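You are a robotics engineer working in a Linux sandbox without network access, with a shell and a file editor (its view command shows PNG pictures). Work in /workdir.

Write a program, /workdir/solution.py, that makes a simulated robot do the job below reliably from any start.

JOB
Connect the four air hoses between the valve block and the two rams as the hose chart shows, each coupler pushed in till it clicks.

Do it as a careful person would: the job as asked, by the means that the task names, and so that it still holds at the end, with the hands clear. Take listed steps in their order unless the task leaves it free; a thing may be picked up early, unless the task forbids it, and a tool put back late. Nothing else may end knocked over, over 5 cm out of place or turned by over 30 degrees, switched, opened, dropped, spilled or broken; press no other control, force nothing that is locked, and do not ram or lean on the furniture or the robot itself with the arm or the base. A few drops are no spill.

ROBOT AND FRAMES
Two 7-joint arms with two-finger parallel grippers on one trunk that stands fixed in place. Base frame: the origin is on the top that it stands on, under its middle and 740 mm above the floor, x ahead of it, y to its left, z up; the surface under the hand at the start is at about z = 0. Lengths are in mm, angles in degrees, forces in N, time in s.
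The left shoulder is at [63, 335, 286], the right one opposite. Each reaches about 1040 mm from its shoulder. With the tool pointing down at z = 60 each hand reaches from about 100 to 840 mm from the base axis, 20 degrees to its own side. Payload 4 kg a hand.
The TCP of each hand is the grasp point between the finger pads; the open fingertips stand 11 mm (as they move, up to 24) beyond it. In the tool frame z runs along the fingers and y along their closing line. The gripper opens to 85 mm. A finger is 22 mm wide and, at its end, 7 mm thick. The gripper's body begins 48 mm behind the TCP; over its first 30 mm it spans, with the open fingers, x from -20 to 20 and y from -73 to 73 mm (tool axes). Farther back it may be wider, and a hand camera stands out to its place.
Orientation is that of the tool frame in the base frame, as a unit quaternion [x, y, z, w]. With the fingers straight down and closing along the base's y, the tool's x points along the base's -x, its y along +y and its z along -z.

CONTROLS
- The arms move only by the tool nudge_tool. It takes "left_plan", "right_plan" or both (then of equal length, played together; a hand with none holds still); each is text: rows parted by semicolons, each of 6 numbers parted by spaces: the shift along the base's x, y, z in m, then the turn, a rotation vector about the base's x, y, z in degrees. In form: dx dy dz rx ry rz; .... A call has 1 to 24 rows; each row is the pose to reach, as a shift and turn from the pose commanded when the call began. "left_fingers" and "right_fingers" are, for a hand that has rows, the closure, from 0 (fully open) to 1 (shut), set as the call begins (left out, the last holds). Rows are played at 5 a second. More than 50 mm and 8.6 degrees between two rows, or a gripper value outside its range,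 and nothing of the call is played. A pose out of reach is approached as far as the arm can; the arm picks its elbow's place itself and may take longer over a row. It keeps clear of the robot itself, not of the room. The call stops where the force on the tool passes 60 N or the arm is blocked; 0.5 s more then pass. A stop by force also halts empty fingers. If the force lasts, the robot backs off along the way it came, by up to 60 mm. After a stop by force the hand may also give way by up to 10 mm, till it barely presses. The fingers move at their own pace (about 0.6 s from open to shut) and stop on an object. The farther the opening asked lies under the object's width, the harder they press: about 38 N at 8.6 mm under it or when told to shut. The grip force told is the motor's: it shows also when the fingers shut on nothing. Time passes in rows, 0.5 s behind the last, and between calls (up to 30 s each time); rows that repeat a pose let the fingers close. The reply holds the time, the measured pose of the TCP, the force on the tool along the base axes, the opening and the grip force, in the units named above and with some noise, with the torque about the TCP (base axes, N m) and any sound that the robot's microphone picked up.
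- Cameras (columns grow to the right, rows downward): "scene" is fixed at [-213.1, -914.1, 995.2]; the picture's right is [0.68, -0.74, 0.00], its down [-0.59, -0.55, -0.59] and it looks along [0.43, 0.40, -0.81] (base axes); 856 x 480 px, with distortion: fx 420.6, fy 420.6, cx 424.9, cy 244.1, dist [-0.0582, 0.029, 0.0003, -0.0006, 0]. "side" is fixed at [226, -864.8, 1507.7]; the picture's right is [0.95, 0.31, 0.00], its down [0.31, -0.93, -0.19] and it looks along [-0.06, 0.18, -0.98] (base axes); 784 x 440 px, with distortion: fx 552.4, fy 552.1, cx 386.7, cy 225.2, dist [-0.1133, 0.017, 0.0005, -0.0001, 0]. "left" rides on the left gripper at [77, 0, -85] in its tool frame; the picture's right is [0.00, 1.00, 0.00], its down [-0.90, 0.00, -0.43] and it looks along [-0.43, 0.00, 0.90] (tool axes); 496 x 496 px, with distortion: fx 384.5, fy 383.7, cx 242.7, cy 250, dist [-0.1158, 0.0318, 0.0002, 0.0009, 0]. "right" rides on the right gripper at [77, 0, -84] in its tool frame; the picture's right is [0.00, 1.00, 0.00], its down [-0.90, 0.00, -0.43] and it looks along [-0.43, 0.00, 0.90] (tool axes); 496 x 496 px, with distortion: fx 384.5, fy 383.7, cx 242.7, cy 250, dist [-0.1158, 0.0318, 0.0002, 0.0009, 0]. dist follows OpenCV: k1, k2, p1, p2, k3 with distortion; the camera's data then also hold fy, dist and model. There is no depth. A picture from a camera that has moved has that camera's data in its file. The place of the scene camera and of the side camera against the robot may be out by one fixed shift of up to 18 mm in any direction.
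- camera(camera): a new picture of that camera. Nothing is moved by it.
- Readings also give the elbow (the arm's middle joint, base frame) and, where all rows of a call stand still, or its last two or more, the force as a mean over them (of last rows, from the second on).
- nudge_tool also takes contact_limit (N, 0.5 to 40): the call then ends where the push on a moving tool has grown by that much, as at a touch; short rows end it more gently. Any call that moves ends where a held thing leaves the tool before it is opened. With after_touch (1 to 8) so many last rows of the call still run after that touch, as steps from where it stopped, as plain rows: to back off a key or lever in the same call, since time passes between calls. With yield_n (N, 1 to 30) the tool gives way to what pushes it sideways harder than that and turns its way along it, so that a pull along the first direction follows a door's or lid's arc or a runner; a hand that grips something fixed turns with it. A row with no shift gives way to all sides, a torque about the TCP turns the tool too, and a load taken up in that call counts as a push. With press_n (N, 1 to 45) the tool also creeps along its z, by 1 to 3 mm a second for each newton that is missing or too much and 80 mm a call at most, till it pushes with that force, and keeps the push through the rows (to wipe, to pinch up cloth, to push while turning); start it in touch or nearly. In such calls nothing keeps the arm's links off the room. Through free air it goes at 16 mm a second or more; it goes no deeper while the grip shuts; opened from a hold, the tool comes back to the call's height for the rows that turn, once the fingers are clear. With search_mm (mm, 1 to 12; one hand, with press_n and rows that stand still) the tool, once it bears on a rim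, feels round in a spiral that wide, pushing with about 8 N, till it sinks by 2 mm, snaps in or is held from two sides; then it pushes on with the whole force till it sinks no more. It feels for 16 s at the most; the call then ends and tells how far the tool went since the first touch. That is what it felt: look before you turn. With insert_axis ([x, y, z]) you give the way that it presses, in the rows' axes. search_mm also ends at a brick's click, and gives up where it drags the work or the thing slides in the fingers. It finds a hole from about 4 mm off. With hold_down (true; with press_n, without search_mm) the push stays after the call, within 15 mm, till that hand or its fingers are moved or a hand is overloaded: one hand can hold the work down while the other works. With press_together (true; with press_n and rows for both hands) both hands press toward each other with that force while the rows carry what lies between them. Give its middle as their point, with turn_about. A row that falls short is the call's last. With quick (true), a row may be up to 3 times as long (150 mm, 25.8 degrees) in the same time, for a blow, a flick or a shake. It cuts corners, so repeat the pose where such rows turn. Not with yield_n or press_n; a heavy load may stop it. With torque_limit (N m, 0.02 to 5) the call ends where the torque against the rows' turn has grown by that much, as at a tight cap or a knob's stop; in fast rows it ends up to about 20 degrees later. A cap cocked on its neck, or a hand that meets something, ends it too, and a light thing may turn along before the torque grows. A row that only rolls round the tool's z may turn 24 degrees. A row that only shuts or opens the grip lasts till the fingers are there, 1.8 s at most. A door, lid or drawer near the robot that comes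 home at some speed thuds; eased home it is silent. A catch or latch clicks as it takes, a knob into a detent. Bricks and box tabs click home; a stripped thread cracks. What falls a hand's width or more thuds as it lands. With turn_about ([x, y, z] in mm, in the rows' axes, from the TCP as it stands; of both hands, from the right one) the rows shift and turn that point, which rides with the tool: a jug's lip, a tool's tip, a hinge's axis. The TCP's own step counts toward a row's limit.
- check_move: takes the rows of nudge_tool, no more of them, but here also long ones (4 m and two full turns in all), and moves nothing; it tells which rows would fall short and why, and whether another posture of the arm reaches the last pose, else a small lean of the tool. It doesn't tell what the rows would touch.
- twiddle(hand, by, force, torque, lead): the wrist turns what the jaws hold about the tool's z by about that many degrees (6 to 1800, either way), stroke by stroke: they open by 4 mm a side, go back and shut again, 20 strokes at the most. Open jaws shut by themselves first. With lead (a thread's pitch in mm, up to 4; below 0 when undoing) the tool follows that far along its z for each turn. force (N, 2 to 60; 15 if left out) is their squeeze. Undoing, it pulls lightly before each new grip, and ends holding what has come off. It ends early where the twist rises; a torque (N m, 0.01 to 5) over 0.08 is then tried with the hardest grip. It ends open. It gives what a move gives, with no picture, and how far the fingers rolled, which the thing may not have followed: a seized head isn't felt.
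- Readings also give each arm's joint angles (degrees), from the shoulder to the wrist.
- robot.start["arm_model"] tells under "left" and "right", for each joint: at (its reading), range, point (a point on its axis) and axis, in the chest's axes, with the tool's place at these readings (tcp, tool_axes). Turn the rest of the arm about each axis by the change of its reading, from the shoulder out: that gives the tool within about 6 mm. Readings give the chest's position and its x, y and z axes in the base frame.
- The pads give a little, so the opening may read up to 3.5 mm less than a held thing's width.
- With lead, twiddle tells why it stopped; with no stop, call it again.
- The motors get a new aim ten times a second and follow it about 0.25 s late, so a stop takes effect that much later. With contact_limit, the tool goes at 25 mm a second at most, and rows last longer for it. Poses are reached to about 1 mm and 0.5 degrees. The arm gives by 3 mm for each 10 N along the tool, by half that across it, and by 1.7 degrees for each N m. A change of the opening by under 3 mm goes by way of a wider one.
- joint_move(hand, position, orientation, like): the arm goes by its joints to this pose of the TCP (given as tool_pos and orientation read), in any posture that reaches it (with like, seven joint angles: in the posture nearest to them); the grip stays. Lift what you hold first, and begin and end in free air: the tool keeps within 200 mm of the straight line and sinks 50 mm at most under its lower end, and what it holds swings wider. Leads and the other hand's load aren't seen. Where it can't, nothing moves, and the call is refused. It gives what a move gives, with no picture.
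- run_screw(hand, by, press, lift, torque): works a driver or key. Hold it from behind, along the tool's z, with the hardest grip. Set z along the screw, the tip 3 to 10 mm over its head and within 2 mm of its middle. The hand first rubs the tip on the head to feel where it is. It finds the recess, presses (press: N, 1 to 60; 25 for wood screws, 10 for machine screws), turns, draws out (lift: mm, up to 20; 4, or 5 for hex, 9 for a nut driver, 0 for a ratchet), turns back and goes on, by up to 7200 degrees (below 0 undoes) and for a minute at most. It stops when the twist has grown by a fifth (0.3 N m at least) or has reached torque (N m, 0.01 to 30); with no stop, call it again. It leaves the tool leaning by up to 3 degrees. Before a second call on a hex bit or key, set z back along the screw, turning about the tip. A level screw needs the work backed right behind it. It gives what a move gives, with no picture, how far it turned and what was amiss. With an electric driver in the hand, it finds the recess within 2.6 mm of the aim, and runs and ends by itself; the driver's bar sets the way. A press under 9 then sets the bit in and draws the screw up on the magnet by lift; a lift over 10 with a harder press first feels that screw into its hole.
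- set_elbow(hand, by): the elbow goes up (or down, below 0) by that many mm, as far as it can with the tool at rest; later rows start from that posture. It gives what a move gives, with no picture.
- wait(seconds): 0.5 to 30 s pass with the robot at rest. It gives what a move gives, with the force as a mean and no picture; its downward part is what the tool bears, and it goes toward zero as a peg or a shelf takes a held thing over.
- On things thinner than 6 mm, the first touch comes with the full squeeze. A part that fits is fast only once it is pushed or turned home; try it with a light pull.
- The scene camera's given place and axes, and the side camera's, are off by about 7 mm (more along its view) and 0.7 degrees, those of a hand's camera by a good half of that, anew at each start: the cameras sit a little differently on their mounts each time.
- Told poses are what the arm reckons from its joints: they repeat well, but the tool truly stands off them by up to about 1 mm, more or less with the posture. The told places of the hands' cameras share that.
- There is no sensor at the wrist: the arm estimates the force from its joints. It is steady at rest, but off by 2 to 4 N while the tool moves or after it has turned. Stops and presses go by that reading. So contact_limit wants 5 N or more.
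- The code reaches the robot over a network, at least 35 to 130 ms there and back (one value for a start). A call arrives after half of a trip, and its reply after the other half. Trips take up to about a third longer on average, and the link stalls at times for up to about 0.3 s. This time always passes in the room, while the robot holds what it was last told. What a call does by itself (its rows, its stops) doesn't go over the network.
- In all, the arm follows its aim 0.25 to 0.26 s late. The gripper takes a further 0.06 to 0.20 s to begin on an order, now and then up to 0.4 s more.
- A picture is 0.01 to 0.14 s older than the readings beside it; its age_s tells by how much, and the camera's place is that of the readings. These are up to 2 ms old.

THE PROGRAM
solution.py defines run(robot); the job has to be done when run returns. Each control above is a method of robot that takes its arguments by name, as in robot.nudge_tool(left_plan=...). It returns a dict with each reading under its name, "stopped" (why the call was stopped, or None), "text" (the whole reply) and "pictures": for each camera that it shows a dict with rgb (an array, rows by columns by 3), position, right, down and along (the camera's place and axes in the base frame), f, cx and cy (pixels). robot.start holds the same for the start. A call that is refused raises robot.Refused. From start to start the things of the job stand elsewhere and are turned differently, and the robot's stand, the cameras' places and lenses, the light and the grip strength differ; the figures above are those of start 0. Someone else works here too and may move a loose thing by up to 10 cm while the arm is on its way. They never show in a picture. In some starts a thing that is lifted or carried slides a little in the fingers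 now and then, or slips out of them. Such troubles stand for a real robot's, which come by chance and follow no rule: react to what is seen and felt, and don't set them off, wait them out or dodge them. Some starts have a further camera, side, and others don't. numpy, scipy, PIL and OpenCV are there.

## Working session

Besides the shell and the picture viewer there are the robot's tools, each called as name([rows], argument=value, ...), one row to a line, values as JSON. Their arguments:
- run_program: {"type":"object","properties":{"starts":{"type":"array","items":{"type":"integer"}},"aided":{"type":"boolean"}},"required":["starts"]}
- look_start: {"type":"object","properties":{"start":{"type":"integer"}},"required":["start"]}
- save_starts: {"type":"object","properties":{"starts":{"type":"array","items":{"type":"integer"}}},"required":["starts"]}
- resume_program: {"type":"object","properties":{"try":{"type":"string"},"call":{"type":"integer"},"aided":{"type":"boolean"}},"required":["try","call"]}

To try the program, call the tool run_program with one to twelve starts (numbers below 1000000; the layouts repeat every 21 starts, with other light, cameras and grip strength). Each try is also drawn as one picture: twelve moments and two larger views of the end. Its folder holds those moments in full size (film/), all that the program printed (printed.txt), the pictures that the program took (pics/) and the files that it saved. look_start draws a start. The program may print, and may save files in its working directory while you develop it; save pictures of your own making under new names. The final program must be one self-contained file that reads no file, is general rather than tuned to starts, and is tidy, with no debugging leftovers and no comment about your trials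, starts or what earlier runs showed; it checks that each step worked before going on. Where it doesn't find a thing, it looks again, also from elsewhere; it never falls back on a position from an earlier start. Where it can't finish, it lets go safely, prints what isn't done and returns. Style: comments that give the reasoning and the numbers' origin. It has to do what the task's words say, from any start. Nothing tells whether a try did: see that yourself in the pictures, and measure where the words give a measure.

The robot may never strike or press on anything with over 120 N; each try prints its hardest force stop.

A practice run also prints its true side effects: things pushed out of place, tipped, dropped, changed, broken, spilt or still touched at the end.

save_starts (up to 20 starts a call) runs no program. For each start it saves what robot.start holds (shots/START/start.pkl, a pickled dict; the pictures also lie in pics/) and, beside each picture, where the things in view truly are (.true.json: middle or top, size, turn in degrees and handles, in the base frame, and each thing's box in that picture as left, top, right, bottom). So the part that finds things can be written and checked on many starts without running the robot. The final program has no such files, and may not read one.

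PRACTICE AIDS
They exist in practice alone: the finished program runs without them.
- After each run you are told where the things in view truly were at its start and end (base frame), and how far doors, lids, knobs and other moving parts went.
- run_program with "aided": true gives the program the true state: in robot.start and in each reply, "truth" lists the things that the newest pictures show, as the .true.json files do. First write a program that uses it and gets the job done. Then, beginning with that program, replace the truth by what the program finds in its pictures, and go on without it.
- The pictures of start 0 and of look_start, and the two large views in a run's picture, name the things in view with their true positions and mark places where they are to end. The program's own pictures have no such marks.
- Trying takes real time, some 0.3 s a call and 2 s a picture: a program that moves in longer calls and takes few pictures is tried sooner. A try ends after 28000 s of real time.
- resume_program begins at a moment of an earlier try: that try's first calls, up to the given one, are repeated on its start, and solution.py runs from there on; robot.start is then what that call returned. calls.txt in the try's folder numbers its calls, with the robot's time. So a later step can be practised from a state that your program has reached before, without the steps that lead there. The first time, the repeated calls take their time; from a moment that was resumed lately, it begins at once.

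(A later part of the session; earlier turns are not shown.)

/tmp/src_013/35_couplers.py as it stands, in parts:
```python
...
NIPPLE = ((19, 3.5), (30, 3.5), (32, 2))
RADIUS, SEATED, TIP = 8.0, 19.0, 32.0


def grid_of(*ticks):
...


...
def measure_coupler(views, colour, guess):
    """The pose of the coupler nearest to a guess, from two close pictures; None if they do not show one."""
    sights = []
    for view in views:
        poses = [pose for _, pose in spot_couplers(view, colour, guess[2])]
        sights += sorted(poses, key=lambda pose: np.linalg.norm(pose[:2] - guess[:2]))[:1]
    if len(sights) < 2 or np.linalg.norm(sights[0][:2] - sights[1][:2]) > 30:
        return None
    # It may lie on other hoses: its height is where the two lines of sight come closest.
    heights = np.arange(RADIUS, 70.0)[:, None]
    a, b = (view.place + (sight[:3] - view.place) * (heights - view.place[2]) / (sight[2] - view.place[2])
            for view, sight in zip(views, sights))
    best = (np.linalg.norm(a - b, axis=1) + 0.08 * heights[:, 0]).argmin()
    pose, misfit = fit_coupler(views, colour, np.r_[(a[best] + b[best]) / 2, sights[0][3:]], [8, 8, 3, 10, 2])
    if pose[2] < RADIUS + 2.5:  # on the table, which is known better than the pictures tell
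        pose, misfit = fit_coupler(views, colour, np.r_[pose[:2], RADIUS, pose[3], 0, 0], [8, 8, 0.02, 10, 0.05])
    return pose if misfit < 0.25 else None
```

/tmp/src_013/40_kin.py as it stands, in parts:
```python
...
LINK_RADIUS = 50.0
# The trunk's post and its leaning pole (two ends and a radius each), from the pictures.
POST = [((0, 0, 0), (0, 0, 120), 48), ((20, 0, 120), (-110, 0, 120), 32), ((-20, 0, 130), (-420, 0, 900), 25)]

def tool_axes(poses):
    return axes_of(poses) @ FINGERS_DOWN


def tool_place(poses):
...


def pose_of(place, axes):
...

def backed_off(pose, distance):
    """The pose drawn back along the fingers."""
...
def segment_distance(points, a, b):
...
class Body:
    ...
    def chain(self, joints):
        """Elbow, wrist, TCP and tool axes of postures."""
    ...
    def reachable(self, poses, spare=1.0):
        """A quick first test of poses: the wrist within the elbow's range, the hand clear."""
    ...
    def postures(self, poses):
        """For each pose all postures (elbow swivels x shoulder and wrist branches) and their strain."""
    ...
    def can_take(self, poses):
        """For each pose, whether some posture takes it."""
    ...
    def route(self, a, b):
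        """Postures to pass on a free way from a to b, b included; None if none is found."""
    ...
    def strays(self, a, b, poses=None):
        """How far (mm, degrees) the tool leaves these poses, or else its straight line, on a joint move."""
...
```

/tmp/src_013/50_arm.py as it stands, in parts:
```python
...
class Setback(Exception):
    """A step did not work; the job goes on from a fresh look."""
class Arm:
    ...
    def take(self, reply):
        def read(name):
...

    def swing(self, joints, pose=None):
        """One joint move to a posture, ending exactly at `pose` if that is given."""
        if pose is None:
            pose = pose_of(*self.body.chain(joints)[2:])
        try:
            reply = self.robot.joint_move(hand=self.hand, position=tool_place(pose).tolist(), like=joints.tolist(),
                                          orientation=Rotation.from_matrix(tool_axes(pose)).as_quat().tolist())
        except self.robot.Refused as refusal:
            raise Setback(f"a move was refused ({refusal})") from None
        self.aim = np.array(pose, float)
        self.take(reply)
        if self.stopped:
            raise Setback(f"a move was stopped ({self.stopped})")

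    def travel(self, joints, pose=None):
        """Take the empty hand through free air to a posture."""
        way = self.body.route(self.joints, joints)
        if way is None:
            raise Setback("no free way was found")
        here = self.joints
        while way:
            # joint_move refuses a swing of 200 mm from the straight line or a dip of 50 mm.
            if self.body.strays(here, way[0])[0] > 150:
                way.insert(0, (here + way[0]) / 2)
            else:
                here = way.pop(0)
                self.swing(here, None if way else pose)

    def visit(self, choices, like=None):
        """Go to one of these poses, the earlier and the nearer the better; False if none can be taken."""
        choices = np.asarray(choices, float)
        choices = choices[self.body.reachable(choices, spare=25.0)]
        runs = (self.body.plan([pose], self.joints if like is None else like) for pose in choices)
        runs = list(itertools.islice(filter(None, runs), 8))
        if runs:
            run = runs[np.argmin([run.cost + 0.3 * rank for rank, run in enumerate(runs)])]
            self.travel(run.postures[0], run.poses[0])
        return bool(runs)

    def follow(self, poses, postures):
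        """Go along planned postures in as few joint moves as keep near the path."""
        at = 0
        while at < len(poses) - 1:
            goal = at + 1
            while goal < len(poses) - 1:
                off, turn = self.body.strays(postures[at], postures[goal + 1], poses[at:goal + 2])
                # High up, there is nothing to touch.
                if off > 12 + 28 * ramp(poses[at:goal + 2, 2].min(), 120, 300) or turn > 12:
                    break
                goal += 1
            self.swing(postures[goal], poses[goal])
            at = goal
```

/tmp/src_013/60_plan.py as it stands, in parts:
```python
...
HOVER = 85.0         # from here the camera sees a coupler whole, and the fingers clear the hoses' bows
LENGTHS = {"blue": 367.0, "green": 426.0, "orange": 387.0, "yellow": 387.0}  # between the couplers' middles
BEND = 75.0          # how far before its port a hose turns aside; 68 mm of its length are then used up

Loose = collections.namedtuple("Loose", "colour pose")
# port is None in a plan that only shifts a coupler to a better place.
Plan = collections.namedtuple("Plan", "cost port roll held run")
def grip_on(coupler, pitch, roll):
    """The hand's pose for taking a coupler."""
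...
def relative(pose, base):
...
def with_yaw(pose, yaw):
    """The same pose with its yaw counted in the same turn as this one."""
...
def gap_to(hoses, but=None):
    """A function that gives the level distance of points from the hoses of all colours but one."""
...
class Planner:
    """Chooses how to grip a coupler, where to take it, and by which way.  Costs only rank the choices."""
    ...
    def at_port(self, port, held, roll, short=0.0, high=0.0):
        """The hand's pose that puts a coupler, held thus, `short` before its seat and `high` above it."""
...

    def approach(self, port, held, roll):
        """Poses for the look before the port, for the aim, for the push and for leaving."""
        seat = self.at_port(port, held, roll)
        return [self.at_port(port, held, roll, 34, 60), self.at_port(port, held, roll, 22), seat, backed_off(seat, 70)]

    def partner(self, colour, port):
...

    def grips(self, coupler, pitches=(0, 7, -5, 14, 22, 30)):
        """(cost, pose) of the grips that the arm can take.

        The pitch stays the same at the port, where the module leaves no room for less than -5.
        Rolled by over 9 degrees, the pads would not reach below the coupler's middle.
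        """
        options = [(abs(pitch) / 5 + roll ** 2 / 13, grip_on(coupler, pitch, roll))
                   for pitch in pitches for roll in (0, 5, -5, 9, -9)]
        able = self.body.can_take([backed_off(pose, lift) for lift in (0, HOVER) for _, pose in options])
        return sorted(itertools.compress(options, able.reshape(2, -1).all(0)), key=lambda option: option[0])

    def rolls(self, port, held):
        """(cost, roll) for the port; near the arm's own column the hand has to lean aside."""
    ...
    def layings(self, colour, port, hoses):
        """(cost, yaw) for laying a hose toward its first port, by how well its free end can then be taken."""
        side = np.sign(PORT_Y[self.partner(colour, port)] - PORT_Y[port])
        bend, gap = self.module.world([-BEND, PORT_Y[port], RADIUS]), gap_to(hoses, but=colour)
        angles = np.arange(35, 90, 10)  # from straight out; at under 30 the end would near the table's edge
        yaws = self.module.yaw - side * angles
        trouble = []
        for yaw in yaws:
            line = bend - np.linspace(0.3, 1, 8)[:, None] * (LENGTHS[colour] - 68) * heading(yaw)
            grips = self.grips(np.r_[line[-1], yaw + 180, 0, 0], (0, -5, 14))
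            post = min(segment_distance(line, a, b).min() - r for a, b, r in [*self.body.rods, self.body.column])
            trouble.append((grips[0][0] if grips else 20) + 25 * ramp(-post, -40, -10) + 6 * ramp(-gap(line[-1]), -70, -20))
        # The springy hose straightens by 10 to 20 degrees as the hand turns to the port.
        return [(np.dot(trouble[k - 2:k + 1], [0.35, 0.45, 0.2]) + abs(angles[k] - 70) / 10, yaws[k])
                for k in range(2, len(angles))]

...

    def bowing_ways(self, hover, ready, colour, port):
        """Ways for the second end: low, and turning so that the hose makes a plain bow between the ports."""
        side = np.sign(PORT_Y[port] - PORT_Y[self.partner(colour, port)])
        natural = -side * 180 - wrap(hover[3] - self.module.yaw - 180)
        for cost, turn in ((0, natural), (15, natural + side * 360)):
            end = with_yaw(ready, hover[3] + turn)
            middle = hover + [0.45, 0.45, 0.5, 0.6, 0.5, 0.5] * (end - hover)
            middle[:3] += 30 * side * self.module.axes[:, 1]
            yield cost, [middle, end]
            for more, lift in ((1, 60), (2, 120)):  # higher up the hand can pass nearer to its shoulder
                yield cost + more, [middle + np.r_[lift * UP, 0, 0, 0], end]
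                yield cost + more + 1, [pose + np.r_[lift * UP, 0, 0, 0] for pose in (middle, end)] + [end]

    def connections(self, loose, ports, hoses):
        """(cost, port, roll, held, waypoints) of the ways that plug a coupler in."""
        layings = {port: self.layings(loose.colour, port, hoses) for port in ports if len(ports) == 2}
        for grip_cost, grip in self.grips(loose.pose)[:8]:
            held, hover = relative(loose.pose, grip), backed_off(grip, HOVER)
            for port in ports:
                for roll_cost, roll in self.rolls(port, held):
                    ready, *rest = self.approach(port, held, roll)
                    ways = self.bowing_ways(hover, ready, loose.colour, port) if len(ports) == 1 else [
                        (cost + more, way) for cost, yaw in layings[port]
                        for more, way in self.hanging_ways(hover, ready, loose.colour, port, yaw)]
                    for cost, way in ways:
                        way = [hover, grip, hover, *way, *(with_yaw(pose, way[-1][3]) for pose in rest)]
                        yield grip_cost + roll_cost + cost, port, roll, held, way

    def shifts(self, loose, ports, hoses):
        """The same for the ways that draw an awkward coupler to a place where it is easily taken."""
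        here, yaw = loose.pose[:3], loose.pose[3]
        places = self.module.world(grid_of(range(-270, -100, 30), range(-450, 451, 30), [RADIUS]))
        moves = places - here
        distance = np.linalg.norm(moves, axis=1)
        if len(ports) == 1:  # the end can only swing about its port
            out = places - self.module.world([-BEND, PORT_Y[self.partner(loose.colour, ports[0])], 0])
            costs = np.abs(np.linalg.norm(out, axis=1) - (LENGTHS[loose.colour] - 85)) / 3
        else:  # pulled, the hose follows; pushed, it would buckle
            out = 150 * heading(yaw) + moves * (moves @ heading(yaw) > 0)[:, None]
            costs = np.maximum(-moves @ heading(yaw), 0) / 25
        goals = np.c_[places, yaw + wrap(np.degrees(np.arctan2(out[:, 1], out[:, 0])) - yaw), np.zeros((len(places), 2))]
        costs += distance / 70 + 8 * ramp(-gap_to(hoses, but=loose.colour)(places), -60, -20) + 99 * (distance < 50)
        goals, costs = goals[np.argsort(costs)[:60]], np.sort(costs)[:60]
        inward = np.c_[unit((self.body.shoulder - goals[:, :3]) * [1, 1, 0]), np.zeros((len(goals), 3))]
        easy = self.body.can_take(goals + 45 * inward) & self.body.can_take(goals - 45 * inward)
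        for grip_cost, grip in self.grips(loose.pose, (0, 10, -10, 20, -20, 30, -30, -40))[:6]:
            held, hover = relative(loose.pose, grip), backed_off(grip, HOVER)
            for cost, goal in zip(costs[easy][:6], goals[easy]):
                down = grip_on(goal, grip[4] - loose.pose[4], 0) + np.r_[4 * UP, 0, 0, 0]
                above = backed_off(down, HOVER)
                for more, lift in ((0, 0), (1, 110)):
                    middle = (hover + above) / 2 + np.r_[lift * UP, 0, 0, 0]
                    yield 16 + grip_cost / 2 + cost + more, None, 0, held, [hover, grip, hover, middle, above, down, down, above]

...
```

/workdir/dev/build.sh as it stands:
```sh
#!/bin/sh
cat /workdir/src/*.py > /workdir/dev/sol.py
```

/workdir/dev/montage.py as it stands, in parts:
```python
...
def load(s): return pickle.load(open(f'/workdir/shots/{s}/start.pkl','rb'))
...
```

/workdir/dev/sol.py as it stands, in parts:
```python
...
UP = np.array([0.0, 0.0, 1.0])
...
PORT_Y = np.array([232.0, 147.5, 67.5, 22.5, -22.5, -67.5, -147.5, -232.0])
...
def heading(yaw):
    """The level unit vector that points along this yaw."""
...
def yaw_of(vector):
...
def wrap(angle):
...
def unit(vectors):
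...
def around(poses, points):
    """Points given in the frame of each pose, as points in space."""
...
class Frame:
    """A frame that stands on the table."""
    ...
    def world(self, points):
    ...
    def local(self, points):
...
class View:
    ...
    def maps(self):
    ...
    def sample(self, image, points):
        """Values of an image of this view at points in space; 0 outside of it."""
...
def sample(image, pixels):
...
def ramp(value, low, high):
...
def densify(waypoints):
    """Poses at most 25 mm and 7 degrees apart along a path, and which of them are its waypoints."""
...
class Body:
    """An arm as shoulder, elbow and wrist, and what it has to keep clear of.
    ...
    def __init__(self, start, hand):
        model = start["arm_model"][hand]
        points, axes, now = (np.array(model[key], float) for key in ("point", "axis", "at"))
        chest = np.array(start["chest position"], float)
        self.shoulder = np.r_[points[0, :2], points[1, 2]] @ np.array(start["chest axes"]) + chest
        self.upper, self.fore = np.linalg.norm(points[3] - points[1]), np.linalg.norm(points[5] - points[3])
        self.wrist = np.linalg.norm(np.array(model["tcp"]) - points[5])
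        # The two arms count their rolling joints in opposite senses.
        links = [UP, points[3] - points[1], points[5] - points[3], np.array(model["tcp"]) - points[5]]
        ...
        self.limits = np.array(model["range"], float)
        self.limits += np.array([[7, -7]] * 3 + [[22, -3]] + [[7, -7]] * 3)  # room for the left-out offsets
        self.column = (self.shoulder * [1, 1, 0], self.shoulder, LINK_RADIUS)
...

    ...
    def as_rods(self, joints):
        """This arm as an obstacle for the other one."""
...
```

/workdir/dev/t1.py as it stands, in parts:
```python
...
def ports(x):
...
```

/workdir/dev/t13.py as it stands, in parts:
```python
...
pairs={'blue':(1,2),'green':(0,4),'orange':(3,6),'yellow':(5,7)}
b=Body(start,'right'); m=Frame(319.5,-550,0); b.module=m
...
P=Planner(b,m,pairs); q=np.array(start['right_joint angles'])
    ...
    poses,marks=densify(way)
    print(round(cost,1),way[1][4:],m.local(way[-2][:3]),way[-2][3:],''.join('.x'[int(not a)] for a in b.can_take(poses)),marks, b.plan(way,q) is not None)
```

```bash
cd /workdir; python3 - <<'EOF'
def sub(p,a,b):
    s=open(p).read(); assert a in s,(p,a); open(p,'w').write(s.replace(a,b,1))
def between(p,a,b,new):
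    s=open(p).read(); i=s.index(a); j=s.index(b,i) if b else len(s); open(p,'w').write(s[:i]+new+s[j:])

# ---- couplers
p='src/35_couplers.py'
sub(p,'''    # It may lie on other hoses: its height is where the two lines of sight come closest.
    heights = np.arange(RADIUS, 70.0)[:, None]''','''    # It may lie on other hoses or droop over the table's edge: its height is where the two lines
    # of sight come closest.
    heights = np.arange(-40.0, 70.0)[:, None]''')
sub(p,'0.08 * heights[:, 0]).argmin()','0.08 * np.abs(heights[:, 0] - RADIUS)).argmin()')
sub(p,'if pose[2] < RADIUS + 2.5:  #','if abs(pose[2] - RADIUS) < 3:  #')
sub(p,'''    return pose if misfit < 0.25 else None
''','''    return pose if misfit < 0.15 else None


def spot_handles(points, anchor):
    """(pose, lead) of places where a hose lies flat, `lead` mm short of an end that points away from anchor."""
    handles = []
    for centre in np.unique(np.round(points[:, :2] / 20), axis=0) * 20:
        near = points[np.linalg.norm(points[:, :2] - centre, axis=1) < 20, :2]
        offsets = points[:, :2] - near.mean(0)
        distances = np.linalg.norm(offsets, axis=1)
        # A raised stretch falls on different places in different pictures, and so looks broad.
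        spreads, axes = np.linalg.eigh(np.cov(np.vstack([offsets[distances < 20], np.zeros((2, 2))]).T))
        way = axes[:, 1] * np.sign(axes[:, 1] @ (near.mean(0) - anchor[:2]))
        lead = distances[(distances < 190) & (offsets @ way > 0.6 * distances)].max(initial=0) - TIP
        pose = np.r_[near.mean(0), RADIUS, yaw_of(way), 0, 0]
        if (spreads[0] < 3.5 ** 2 and spreads[1] > 9.5 ** 2 and 35 < lead < 145
                and all(np.linalg.norm(pose[:2] - other[:2]) > 20 for other, _ in handles)):
            handles.append((pose, lead))
    return handles


def measure_handle(view, colour, guess):
    """The pose of a hose near a guess, from a close picture taken along it; None if it is not there."""
    along, across = np.arange(-15, 16, 3), np.arange(-18, 18.1, 0.5)
    points = around(guess, grid_of(along, across, [HOSE_RADIUS - RADIUS]))
    seen = view.sample(view.maps[colour], points).reshape(len(along), -1)
    widths = 0.5 * seen.sum(1)
    if widths.min() < HOSE_RADIUS or np.median(widths) > 4 * HOSE_RADIUS:
        return None
    slope, offset = np.polyfit(along, seen @ across / seen.sum(1), 1)
    return np.r_[around(guess, [[0, offset, 0]])[0], guess[3] + np.degrees(np.arctan(slope)), 0, 0]
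''')
sub(p,'RADIUS, SEATED, TIP = 8.0, 19.0, 32.0\n','RADIUS, SEATED, TIP = 8.0, 19.0, 32.0\nHOSE_RADIUS = 3.5\n')

# ---- kinematics
p='src/40_kin.py'
between(p,"# The trunk's post","\n\ndef tool_axes",'''# The trunk's post and its leaning pole (two ends and a radius each), from the pictures.  The robot
# refuses moves that come near the pole's upper part, so that is taken thicker.
POST = [((0, 0, 0), (0, 0, 120), 48), ((20, 0, 120), (-110, 0, 120), 32), ((-20, 0, 130), (-108, 0, 300), 25),
        ((-108, 0, 300), (-420, 0, 900), 90)]
''')

# ---- arm
p='src/50_arm.py'
between(p,'    def swing(','    def travel(','''    def swing(self, joints, pose=None):
        """One joint move to a posture, ending exactly at `pose` if that is given; False if it is refused."""
        if pose is None:
            pose = pose_of(*self.body.chain(joints)[2:])
        try:
            reply = self.robot.joint_move(hand=self.hand, position=tool_place(pose).tolist(), like=joints.tolist(),
                                          orientation=Rotation.from_matrix(tool_axes(pose)).as_quat().tolist())
        except self.robot.Refused:
            return False
        self.aim = np.array(pose, float)
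        self.take(reply)
        if self.stopped:
            raise Setback(f"a move was stopped ({self.stopped})")
        return True

''')
between(p,'    def travel(',None,'''    def travel(self, joints, pose=None):
        """Take the empty hand through free air to a posture; False if it does not get there."""
        way, here = self.body.route(self.joints, joints), self.joints
        if way is None:
            return False
        while way:
            # joint_move refuses a swing of 200 mm from the straight line or a dip of 50 mm.
            if self.body.strays(here, way[0])[0] > 150:
                way.insert(0, (here + way[0]) / 2)
            else:
                here = way.pop(0)
                if not self.swing(here, None if way else pose):
                    return False
        return True

    def visit(self, choices, like=None):
        """Go to one of these poses, the earlier and the nearer the better; False if none can be taken."""
        choices = np.asarray(choices, float)
        choices = choices[self.body.reachable(choices, spare=25.0)]
        runs = (self.body.plan([pose], self.joints if like is None else like) for pose in choices)
        runs = list(itertools.islice(filter(None, runs), 8))
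        best = np.argsort([run.cost + 0.3 * rank for rank, run in enumerate(runs)])[:3]
        return any(self.travel(runs[k].postures[0], runs[k].poses[0]) for k in best)

    def follow(self, poses, postures):
        """Go along planned postures in as few joint moves as keep near the path."""
        at = 0
        while at < len(poses) - 1:
            goal = at + 1
            while goal < len(poses) - 1:
                off, turn = self.body.strays(postures[at], postures[goal + 1], poses[at:goal + 2])
                # High up, there is nothing to touch.
                if off > 12 + 18 * ramp(poses[at:goal + 2, 2].min(), 120, 300) or turn > 12:
                    break
                goal += 1
            # Where the robot will not go by its joints, it goes straight and picks its elbow's place itself.
            if not self.swing(postures[goal], poses[goal]) and not all(map(self.line, poses[at + 1:goal + 1])):
                raise Setback(f"a move was stopped ({self.stopped})")
            at = goal


''')

# ---- planner
p='src/60_plan.py'
sub(p,'''Loose = collections.namedtuple("Loose", "colour pose")
''','''# Something to grip: a coupler or, with a lead, the hose itself that far short of its coupler.
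Loose = collections.namedtuple("Loose", "colour pose lead", defaults=[0])
''')
sub(p,'''    def approach(self, port''','''    def seat(self, port):
        return self.at_port(port, np.zeros(6), 0)

    def approach(self, port''')
sub(p,'def grips(self, coupler, pitches=(0, 7, -5, 14, 22, 30)):','def grips(self, coupler, pitches=(0, 7, -5, 14, 22, 30), rolls=(0, 5, -5, 9, -9)):')
sub(p,'for pitch in pitches for roll in (0, 5, -5, 9, -9)]','for pitch in pitches for roll in rolls]')
between(p,'        angles = np.arange(35, 90, 10)','    def bowing_ways(','''        yaws = self.module.yaw - side * np.arange(35, 80, 10)
        trouble = []
        for yaw in yaws:
            line = bend - np.linspace(0.3, 1, 8)[:, None] * (LENGTHS[colour] - 68) * heading(yaw)
            grips = self.grips(np.r_[line[-1], yaw + 180, 0, 0], (0, -5, 14))
            post = min(segment_distance(line, a, b).min() - r for a, b, r in [*self.body.rods, self.body.column])
            # The end belongs beyond the finished bows (200 mm) and short of the table's edge (360 mm).
            out = -self.module.local(line[-1])[0]
            trouble.append((grips[0][0] if grips else 20) + 25 * ramp(-post, -40, -10)
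                           + 6 * ramp(-gap(line[-1]), -60, -20) + 8 * ramp(abs(out - 265), 30, 110))
        # The springy hose straightens by about 10 degrees as the hand turns to the port.
        return [(np.dot(trouble[k - 2:k + 1], [0.15, 0.6, 0.25]), yaws[k]) for k in range(2, len(yaws))]

    def hanging_ways(self, hover, ready, colour, port, yaw):
        """Ways for a hose's first end: up till the hose hangs free, round, and down along a line."""
        free, pitch = LENGTHS[colour] - 25, ready[4]  # lifted this high, the other end leaves the table
        bend = self.module.world([-BEND, PORT_Y[port], 0])
        x, y, _ = self.module.local(hover[:3])
        # The hanging end trails 150 mm behind the hand; it must not come over the module.
        top = self.module.world([min(x, -115, 150 * np.cos(np.radians(hover[3] - self.module.yaw)) - 60), y, 0])
        out = (top - self.body.shoulder) * [1, 1, 0]
        top -= unit(out) * max(np.linalg.norm(out) - 460, 0)  # the arm reaches less far up there
        outer = bend - 240 * heading(yaw)
        inner = self.module.world([-125, self.module.local(outer)[1], 0])
        # It has to pass over the bows, which are up to 55 mm high.
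        for (cost, above), turn in itertools.product(((0, 65), (4, 35), (10, 5)),
                                                     wrap(yaw - hover[3]) + np.array([0, 360, -360])):
            if abs(turn) > 290:
                continue
            before, after, end = hover[3], hover[3] + turn, with_yaw(ready, hover[3] + turn)
            # Turning near the module keeps the hanging end farthest from the table's edge.
            turns = [(2, [(outer, before)]), (2.5, [])]
            if np.abs(wrap(np.linspace(before, after, 20) - self.module.yaw)).max() < 125:
                turns += [(0, [(inner, after)]), (0.5, [(inner, before), (inner, after)])]
            # This slope drags the end as it lands, and so keeps the hose from curling under.
            down = [np.r_[bend - run * heading(yaw) + (free - drop) * UP, after, pitch, 0]
                    for run, drop in ((220, 0), (140, 65), (60, 155))]
            lasts = (down[2], np.r_[down[2][:5], end[5]], np.r_[bend[:2], 220, end[3:]])
            for (more, places), (rank, last) in itertools.product(turns, enumerate(lasts)):
                high = [np.r_[place[:2], free + above, facing, pitch, 0]
                        for place, facing in [(top, before), *places, (outer, after)]]
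                yield cost + more + rank + abs(turn) / 90, [*high, *down[:2], last, end]

''')
between(p,'    def connections(',None,'''    def connections(self, loose, ports, hoses):
        """(cost, port, roll, held, waypoints) of the ways that plug a coupler in."""
        layings = {port: self.layings(loose.colour, port, hoses) for port in ports if len(ports) == 2}
        for grip_cost, grip in self.grips(loose.pose)[:6]:
            held, hover = relative(loose.pose, grip), backed_off(grip, HOVER)
            for port in ports:
                for roll_cost, roll in self.rolls(port, held):
                    ready, *rest = self.approach(port, held, roll)
                    ways = self.bowing_ways(hover, ready, loose.colour, port) if len(ports) == 1 else [
                        (cost + more, way) for cost, yaw in layings[port]
                        for more, way in self.hanging_ways(hover, ready, loose.colour, port, yaw)]
                    for cost, way in ways:
                        way = [hover, grip, hover, *way, *(with_yaw(pose, way[-1][3]) for pose in rest)]
                        yield grip_cost + roll_cost + cost, port, roll, held, way

    def pushes(self, loose, ports, _):
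        """The same for a coupler that was left in the mouth of its port."""
        port, held = self.entered(loose, ports), np.zeros(6)
        for cost, roll in self.rolls(port, held):
            grip = np.r_[loose.pose[:5], roll]
            rest = [with_yaw(pose, grip[3]) for pose in self.approach(port, held, roll)[2:]]
            yield cost, port, roll, held, [backed_off(grip, HOVER), grip, grip, grip, *rest]

    def entered(self, loose, ports):
        return next((port for port in ports if np.linalg.norm(loose.pose[:3] - self.seat(port)[:3]) < 16), None)

    def shifts(self, loose, ports, hoses):
        """The same for the ways that draw an awkward coupler to a place where it is easily taken."""
        yaw = loose.pose[3]
        places = self.module.world(grid_of(range(-300, -80, 30), range(-480, 481, 30), [RADIUS]))
        moves = places - loose.pose[:3] - loose.lead * heading(yaw)
        distance = np.linalg.norm(moves, axis=1)
        if len(ports) == 1:  # the end can only swing about its port
            out = places - self.module.world([-BEND, PORT_Y[self.partner(loose.colour, ports[0])], 0])
            costs = np.abs(np.linalg.norm(out, axis=1) - (LENGTHS[loose.colour] - 85)) / 3
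        else:  # pulled, the hose follows; pushed, it would buckle
            out = 150 * heading(yaw) + moves * (moves @ heading(yaw) > 0)[:, None]
            costs = np.maximum(-moves @ heading(yaw), 0) / 25
        goals = np.c_[places, yaw + wrap(np.degrees(np.arctan2(out[:, 1], out[:, 0])) - yaw), np.zeros((len(places), 2))]
        costs += distance / 70 + 12 * ramp(-gap_to(hoses, but=loose.colour)(places), -55, -20)
        inward = np.c_[unit((self.body.shoulder - places) * [1, 1, 0]), np.zeros((len(goals), 3))]
        easy = (distance > 45) & (costs < 25)
        easy[easy] = self.body.can_take((goals + 25 * inward)[easy]) & self.body.can_take((goals - 40 * inward)[easy])
        # A thin hose is only caught by fingers that stand nearly upright.
        grips = (self.grips(loose.pose, (0, 10, -10), (0,)) if loose.lead
                 else self.grips(loose.pose, (0, 10, -10, 20, -20, 30, -30, -40)))
        for (grip_cost, grip), k in itertools.product(grips[:6], sorted(np.flatnonzero(easy), key=costs.take)[:15]):
            held, hover, pitch = relative(loose.pose, grip), backed_off(grip, HOVER), grip[4] - loose.pose[4]
            goal = goals[k] - np.r_[loose.lead * heading(goals[k, 3]), 0, 0, 0]
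            # Set down by a hand that is pitched less, the coupler stands aslant and needs more height.
            for less, lift in itertools.product({0, pitch / 2}, (0, 110)):
                down = grip_on(goal, pitch - less, 0) + np.r_[(4 + abs(less) / 2) * UP, 0, 0, 0]
                above = backed_off(down, HOVER)
                middle = (hover + above) / 2 + np.r_[lift * UP, 0, 0, 0]
                yield (16 + grip_cost / 2 + costs[k] + abs(less) / 8 + lift / 100, None, 0, held,
                       [hover, grip, hover, middle, above, down, down, above])

    def plan(self, loose, ports, hoses, joints, here=None, limit=np.inf):
        """The best Plan that costs less than the limit, for a hose that has these ports free; or None.

        Its waypoints are: start, hover, grip, lift, the way ..., and the four of the approach.
        """
        if loose.lead:
            kinds = [self.shifts]
        else:
            kinds = [self.connections, self.shifts] if self.entered(loose, ports) is None else [self.pushes]
        best = None
        for kind in kinds:
            options = sorted((option for option in kind(loose, ports, hoses) if option[0] < limit),
                             key=lambda option: option[0])
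            takeable, tries, found = functools.cache(lambda *pose: self.body.can_take([pose])[0]), 0, 0
            for cost, port, roll, held, way in options[:2000]:
                if cost > limit or found == 4 or tries == 120:
                    break
                if all(takeable(*pose) for pose in way):
                    start = way[0] if here is None else with_yaw(here, way[0][3])
                    run = self.body.plan([start, *way], joints, from_here=here is not None)
                    tries, found = tries + 1, found + (run is not None)
                    if run is not None and cost + run.cost / 4 < limit:
                        limit = cost + run.cost / 4
                        best = Plan(limit, port, roll, held, run)
        return best


''')
EOF
sh dev/build.sh; sed -i 's/print(round(cost,1),way/0 and print(round(cost,1),way/' dev/t13.py; cat >> dev/t13.py <<'EOF'
for my,x,y,yaw,col in ((-550,-152,330,112,'blue'),(-500,-153,334,106,'blue'),(-450,-142,289,107,'blue'),(-550,-118,342,90,'yellow'),(-550,-192,-361,-77,'green'),(-500,-222,-351,-80,'green'),(-450,-158,-401,-93,'green'),(-550,-47,-404,-94,'orange'),(-550,-91,486,91,'blue'),(-500,10,379,72,'yellow')):
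    m=Frame(319.5,my,0); b.module=m; P=Planner(b,m,pairs); t=time.time()
    pl=P.plan(Loose(col,np.r_[m.world([x,y,8]),yaw,0,0]),pairs[col],{},q)
    print(my,col,x,y,f'{time.time()-t:.1f}s',pl and (round(pl.cost,1),pl.port,int(pl.roll),pl.held[4:]))
    if pl: print('   ',' '.join(str(np.r_[m.local(p[:3]),p[3]].round().astype(int)).replace('  ',' ') for p in pl.run.poses[pl.run.marks][4:-3]))
EOF
python3 dev/t13.py
```

```text
[(6.0, array([-30.,   0.])), (7.9, array([-30.,   5.])), (8.0, array([-40.,   0.])), (9.9, array([-40.,   5.])), (10.2, array([-20.,   9.])), (12.2, array([-30.,   9.])), (14.2, array([-40.,   9.]))]
-550 blue -152 330 0.8s (np.float64(25.4), None, 0, array([20., -8.]))
    [-120 422  94 100] [-89 480 95 89]
-500 blue -153 334 0.6s (np.float64(21.7), None, 0, array([10., -5.]))
    [-135 393  96  99] [-121 435  97  92]
-450 blue -142 289 1.3s (np.float64(16.3), 1, 0, array([ 5., -9.]))
    [-131 300 407 107] [-125 -84 407  75] [-137 -84 407  75] [-132 -65 342  75] [-111  12 277  75] [-91 90 187 75] [-53 148 103  1]
-550 yellow -118 342 0.9s (np.float64(22.2), None, 0, array([20.,  0.]))
    [-102 426  93  87] [-87 480 95 84]
-550 green -192 -361 3.2s (np.float64(14.4), 0, 41, array([-7.,  0.]))
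    [-207 -237 436 -77] [-125  14 436  65] [-176  14 436  65] [-168  33 401  65] [-134 105 336  65] [-100 178 246  65] [-52 232 100  0]
-500 green -222 -351 2.6s (np.float64(14.4), 0, -17, array([-0.,  0.]))
    [-227 -289 436 -80] [-125  0 436  75] [-137  0 436  75] [-132  19 401  75] [-111  97 336  75] [-91 174 246 75] [-53 232 100  0]
-450 green -158 -401 2.3s (np.float64(19.5), None, 0, array([-0.,  0.]))
    [-184 -410  95 -101] [-210 -420  97 -110]
-550 orange -47 -404 2.6s (np.float64(9.4), 3, 0, array([-0.,  0.]))
    [-156 -228 427 -94] [-125 -195 427  65] [-176 -195 427  65] [-168 -177 362  65] [-134 -104 297  65] [-100 -32 207  65] [-53 22 100  0]
-550 blue -91 486 2.0s (np.float64(4.9), 1, 9, array([-0.,  0.]))
    [-115 486 407  91] [-125 -49 407  55] [-213 -49 407  55] [-201 -33 342  55] [-155  33 277  55] [-109  98 187  55] [-53 148 100  0]
-500 yellow 10 379 2.3s (np.float64(4.1), 5, 0, array([-0.,  0.]))
    [-115 379 427  72] [-125 -285 427  65] [-176 -285 427  65] [-168 -267 362  65] [-134 -194 297  65] [-100 -122 207  65] [-53 -68 100  0]
```

```bash
cd /workdir; python3 - <<'EOF'
def sub(p,a,b):
    s=open(p).read(); assert a in s,(p,a); open(p,'w').write(s.replace(a,b,1))
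sub('src/60_plan.py','((0, 65), (4, 35), (10, 5))','((0, 65), (1.5, 45), (4, 25), (10, 5))')
sub('src/40_kin.py','[[7, -7]] * 3 + [[22, -3]] + [[7, -7]] * 3)','[[7, -7]] * 3 + [[22, -3], [7, -7], [5, -5], [7, -7]])')
EOF
sh dev/build.sh; cat > dev/t16.py <<'EOF'
import sys,time; sys.path.insert(0,'/workdir/dev')
import pickle,numpy as np,sol
from sol import *
np.set_printoptions(precision=0,suppress=True,linewidth=200)
start=pickle.load(open('/workdir/shots/7/start.pkl','rb'))
pairs={'blue':(1,2),'green':(0,4),'orange':(3,6),'yellow':(5,7)}
b=Body(start,'right'); idle=Body(start,'left'); b.rods=POST+idle.as_rods(np.array([36,-6,50,81,4,103,150.])); q=np.array(start['right_joint angles'])
for my in (-550,-500,-450):
    m=Frame(319.5,my,0); b.module=m; P=Planner(b,m,pairs)
    for port in (0,1,2,3,4):
        print(my,port,[[int(r) for r in (0,9,-9,17,-17,25,-25,33,-33,41,-41) if b.can_take(P.approach(port,np.array([0,0,0,0,-p,0.]),r)).all()] for p in (0,7,14)])
    print([(round(c,1),y) for c,y in P.layings('green',0,{})],[(round(c,1),y) for c,y in P.layings('green',4,{})])
L=Loose('green',np.r_[m.world([-158,-401,8]),-93,0,0])
n=0
for cost,port,roll,held,way in sorted(P.connections(L,(0,4),{}),key=lambda o:o[0]):
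    if b.can_take(way).all():
        poses,marks=densify(way); r=b.plan(way,q); n+=1
        if n<8 or r: print(round(cost,1),port,roll,held[4],way[3][2],way[-5][3],''.join('.x'[int(not a)] for a in b.can_take(poses)),r and round(r.cost))
        if n>150 or r: break
EOF
python3 dev/t16.py
```

```text
-550 0 [[-25, -33, -41], [-33, 41, -41], [-41]]
-550 1 [[9, 17, 25], [25, 33, 41], [33, 41]]
-550 2 [[0, 9, 17, 25], [9, 17, 25, 33, 41], [17, 25, 33, 41]]
-550 3 [[0, 9, -9, 17, 25], [0, 9, 17, 25, 33, 41], [9, 17, 25, 33, 41]]
-550 4 [[0, 9, -9, 17, -17, 25], [0, 9, -9, 17, 25, 33, 41], [0, 9, 17, 25, 33, 41]]
[(np.float64(4.1), np.float64(55.0)), (np.float64(0.9), np.float64(65.0)), (np.float64(2.2), np.float64(75.0))] [(np.float64(44.3), np.float64(-55.0)), (np.float64(44.5), np.float64(-65.0)), (np.float64(37.9), np.float64(-75.0))]
-500 0 [[-17, -25, -33, -41], [-25, -33, -41], [-33, -41]]
-500 1 [[25], [33, 41, -41], [41]]
-500 2 [[9, 17, 25], [17, 25, 33, 41], [25, 33, 41]]
-500 3 [[0, 9, 17, 25], [9, 17, 25, 33, 41], [17, 25, 33, 41]]
-500 4 [[0, 9, -9, 17, 25], [0, 9, 17, 25, 33, 41], [9, 17, 25, 33, 41]]
[(np.float64(23.6), np.float64(55.0)), (np.float64(4.7), np.float64(65.0)), (np.float64(2.4), np.float64(75.0))] [(np.float64(48.1), np.float64(-55.0)), (np.float64(40.3), np.float64(-65.0)), (np.float64(27.9), np.float64(-75.0))]
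-450 0 [[-9, -17, -25, -33, -41], [-17, -25, -33, -41], [-25, -33, -41]]
-450 1 [[], [-33, -41], [-41]]
-450 2 [[17, 25], [25, 33, 41], [33, 41]]
-450 3 [[9, 17, 25], [17, 25, 33, 41], [25, 33, 41]]
-450 4 [[0, 9, 17, 25], [9, 17, 25, 33, 41], [17, 25, 33, 41]]
[(np.float64(42.1), np.float64(55.0)), (np.float64(21.9), np.float64(65.0)), (np.float64(9.9), np.float64(75.0))] [(np.float64(46.0), np.float64(-55.0)), (np.float64(34.4), np.float64(-65.0)), (np.float64(20.4), np.float64(-75.0))]
14.1 0 -9 -0.0 446.0 75.0 ............................................................................... 34
```

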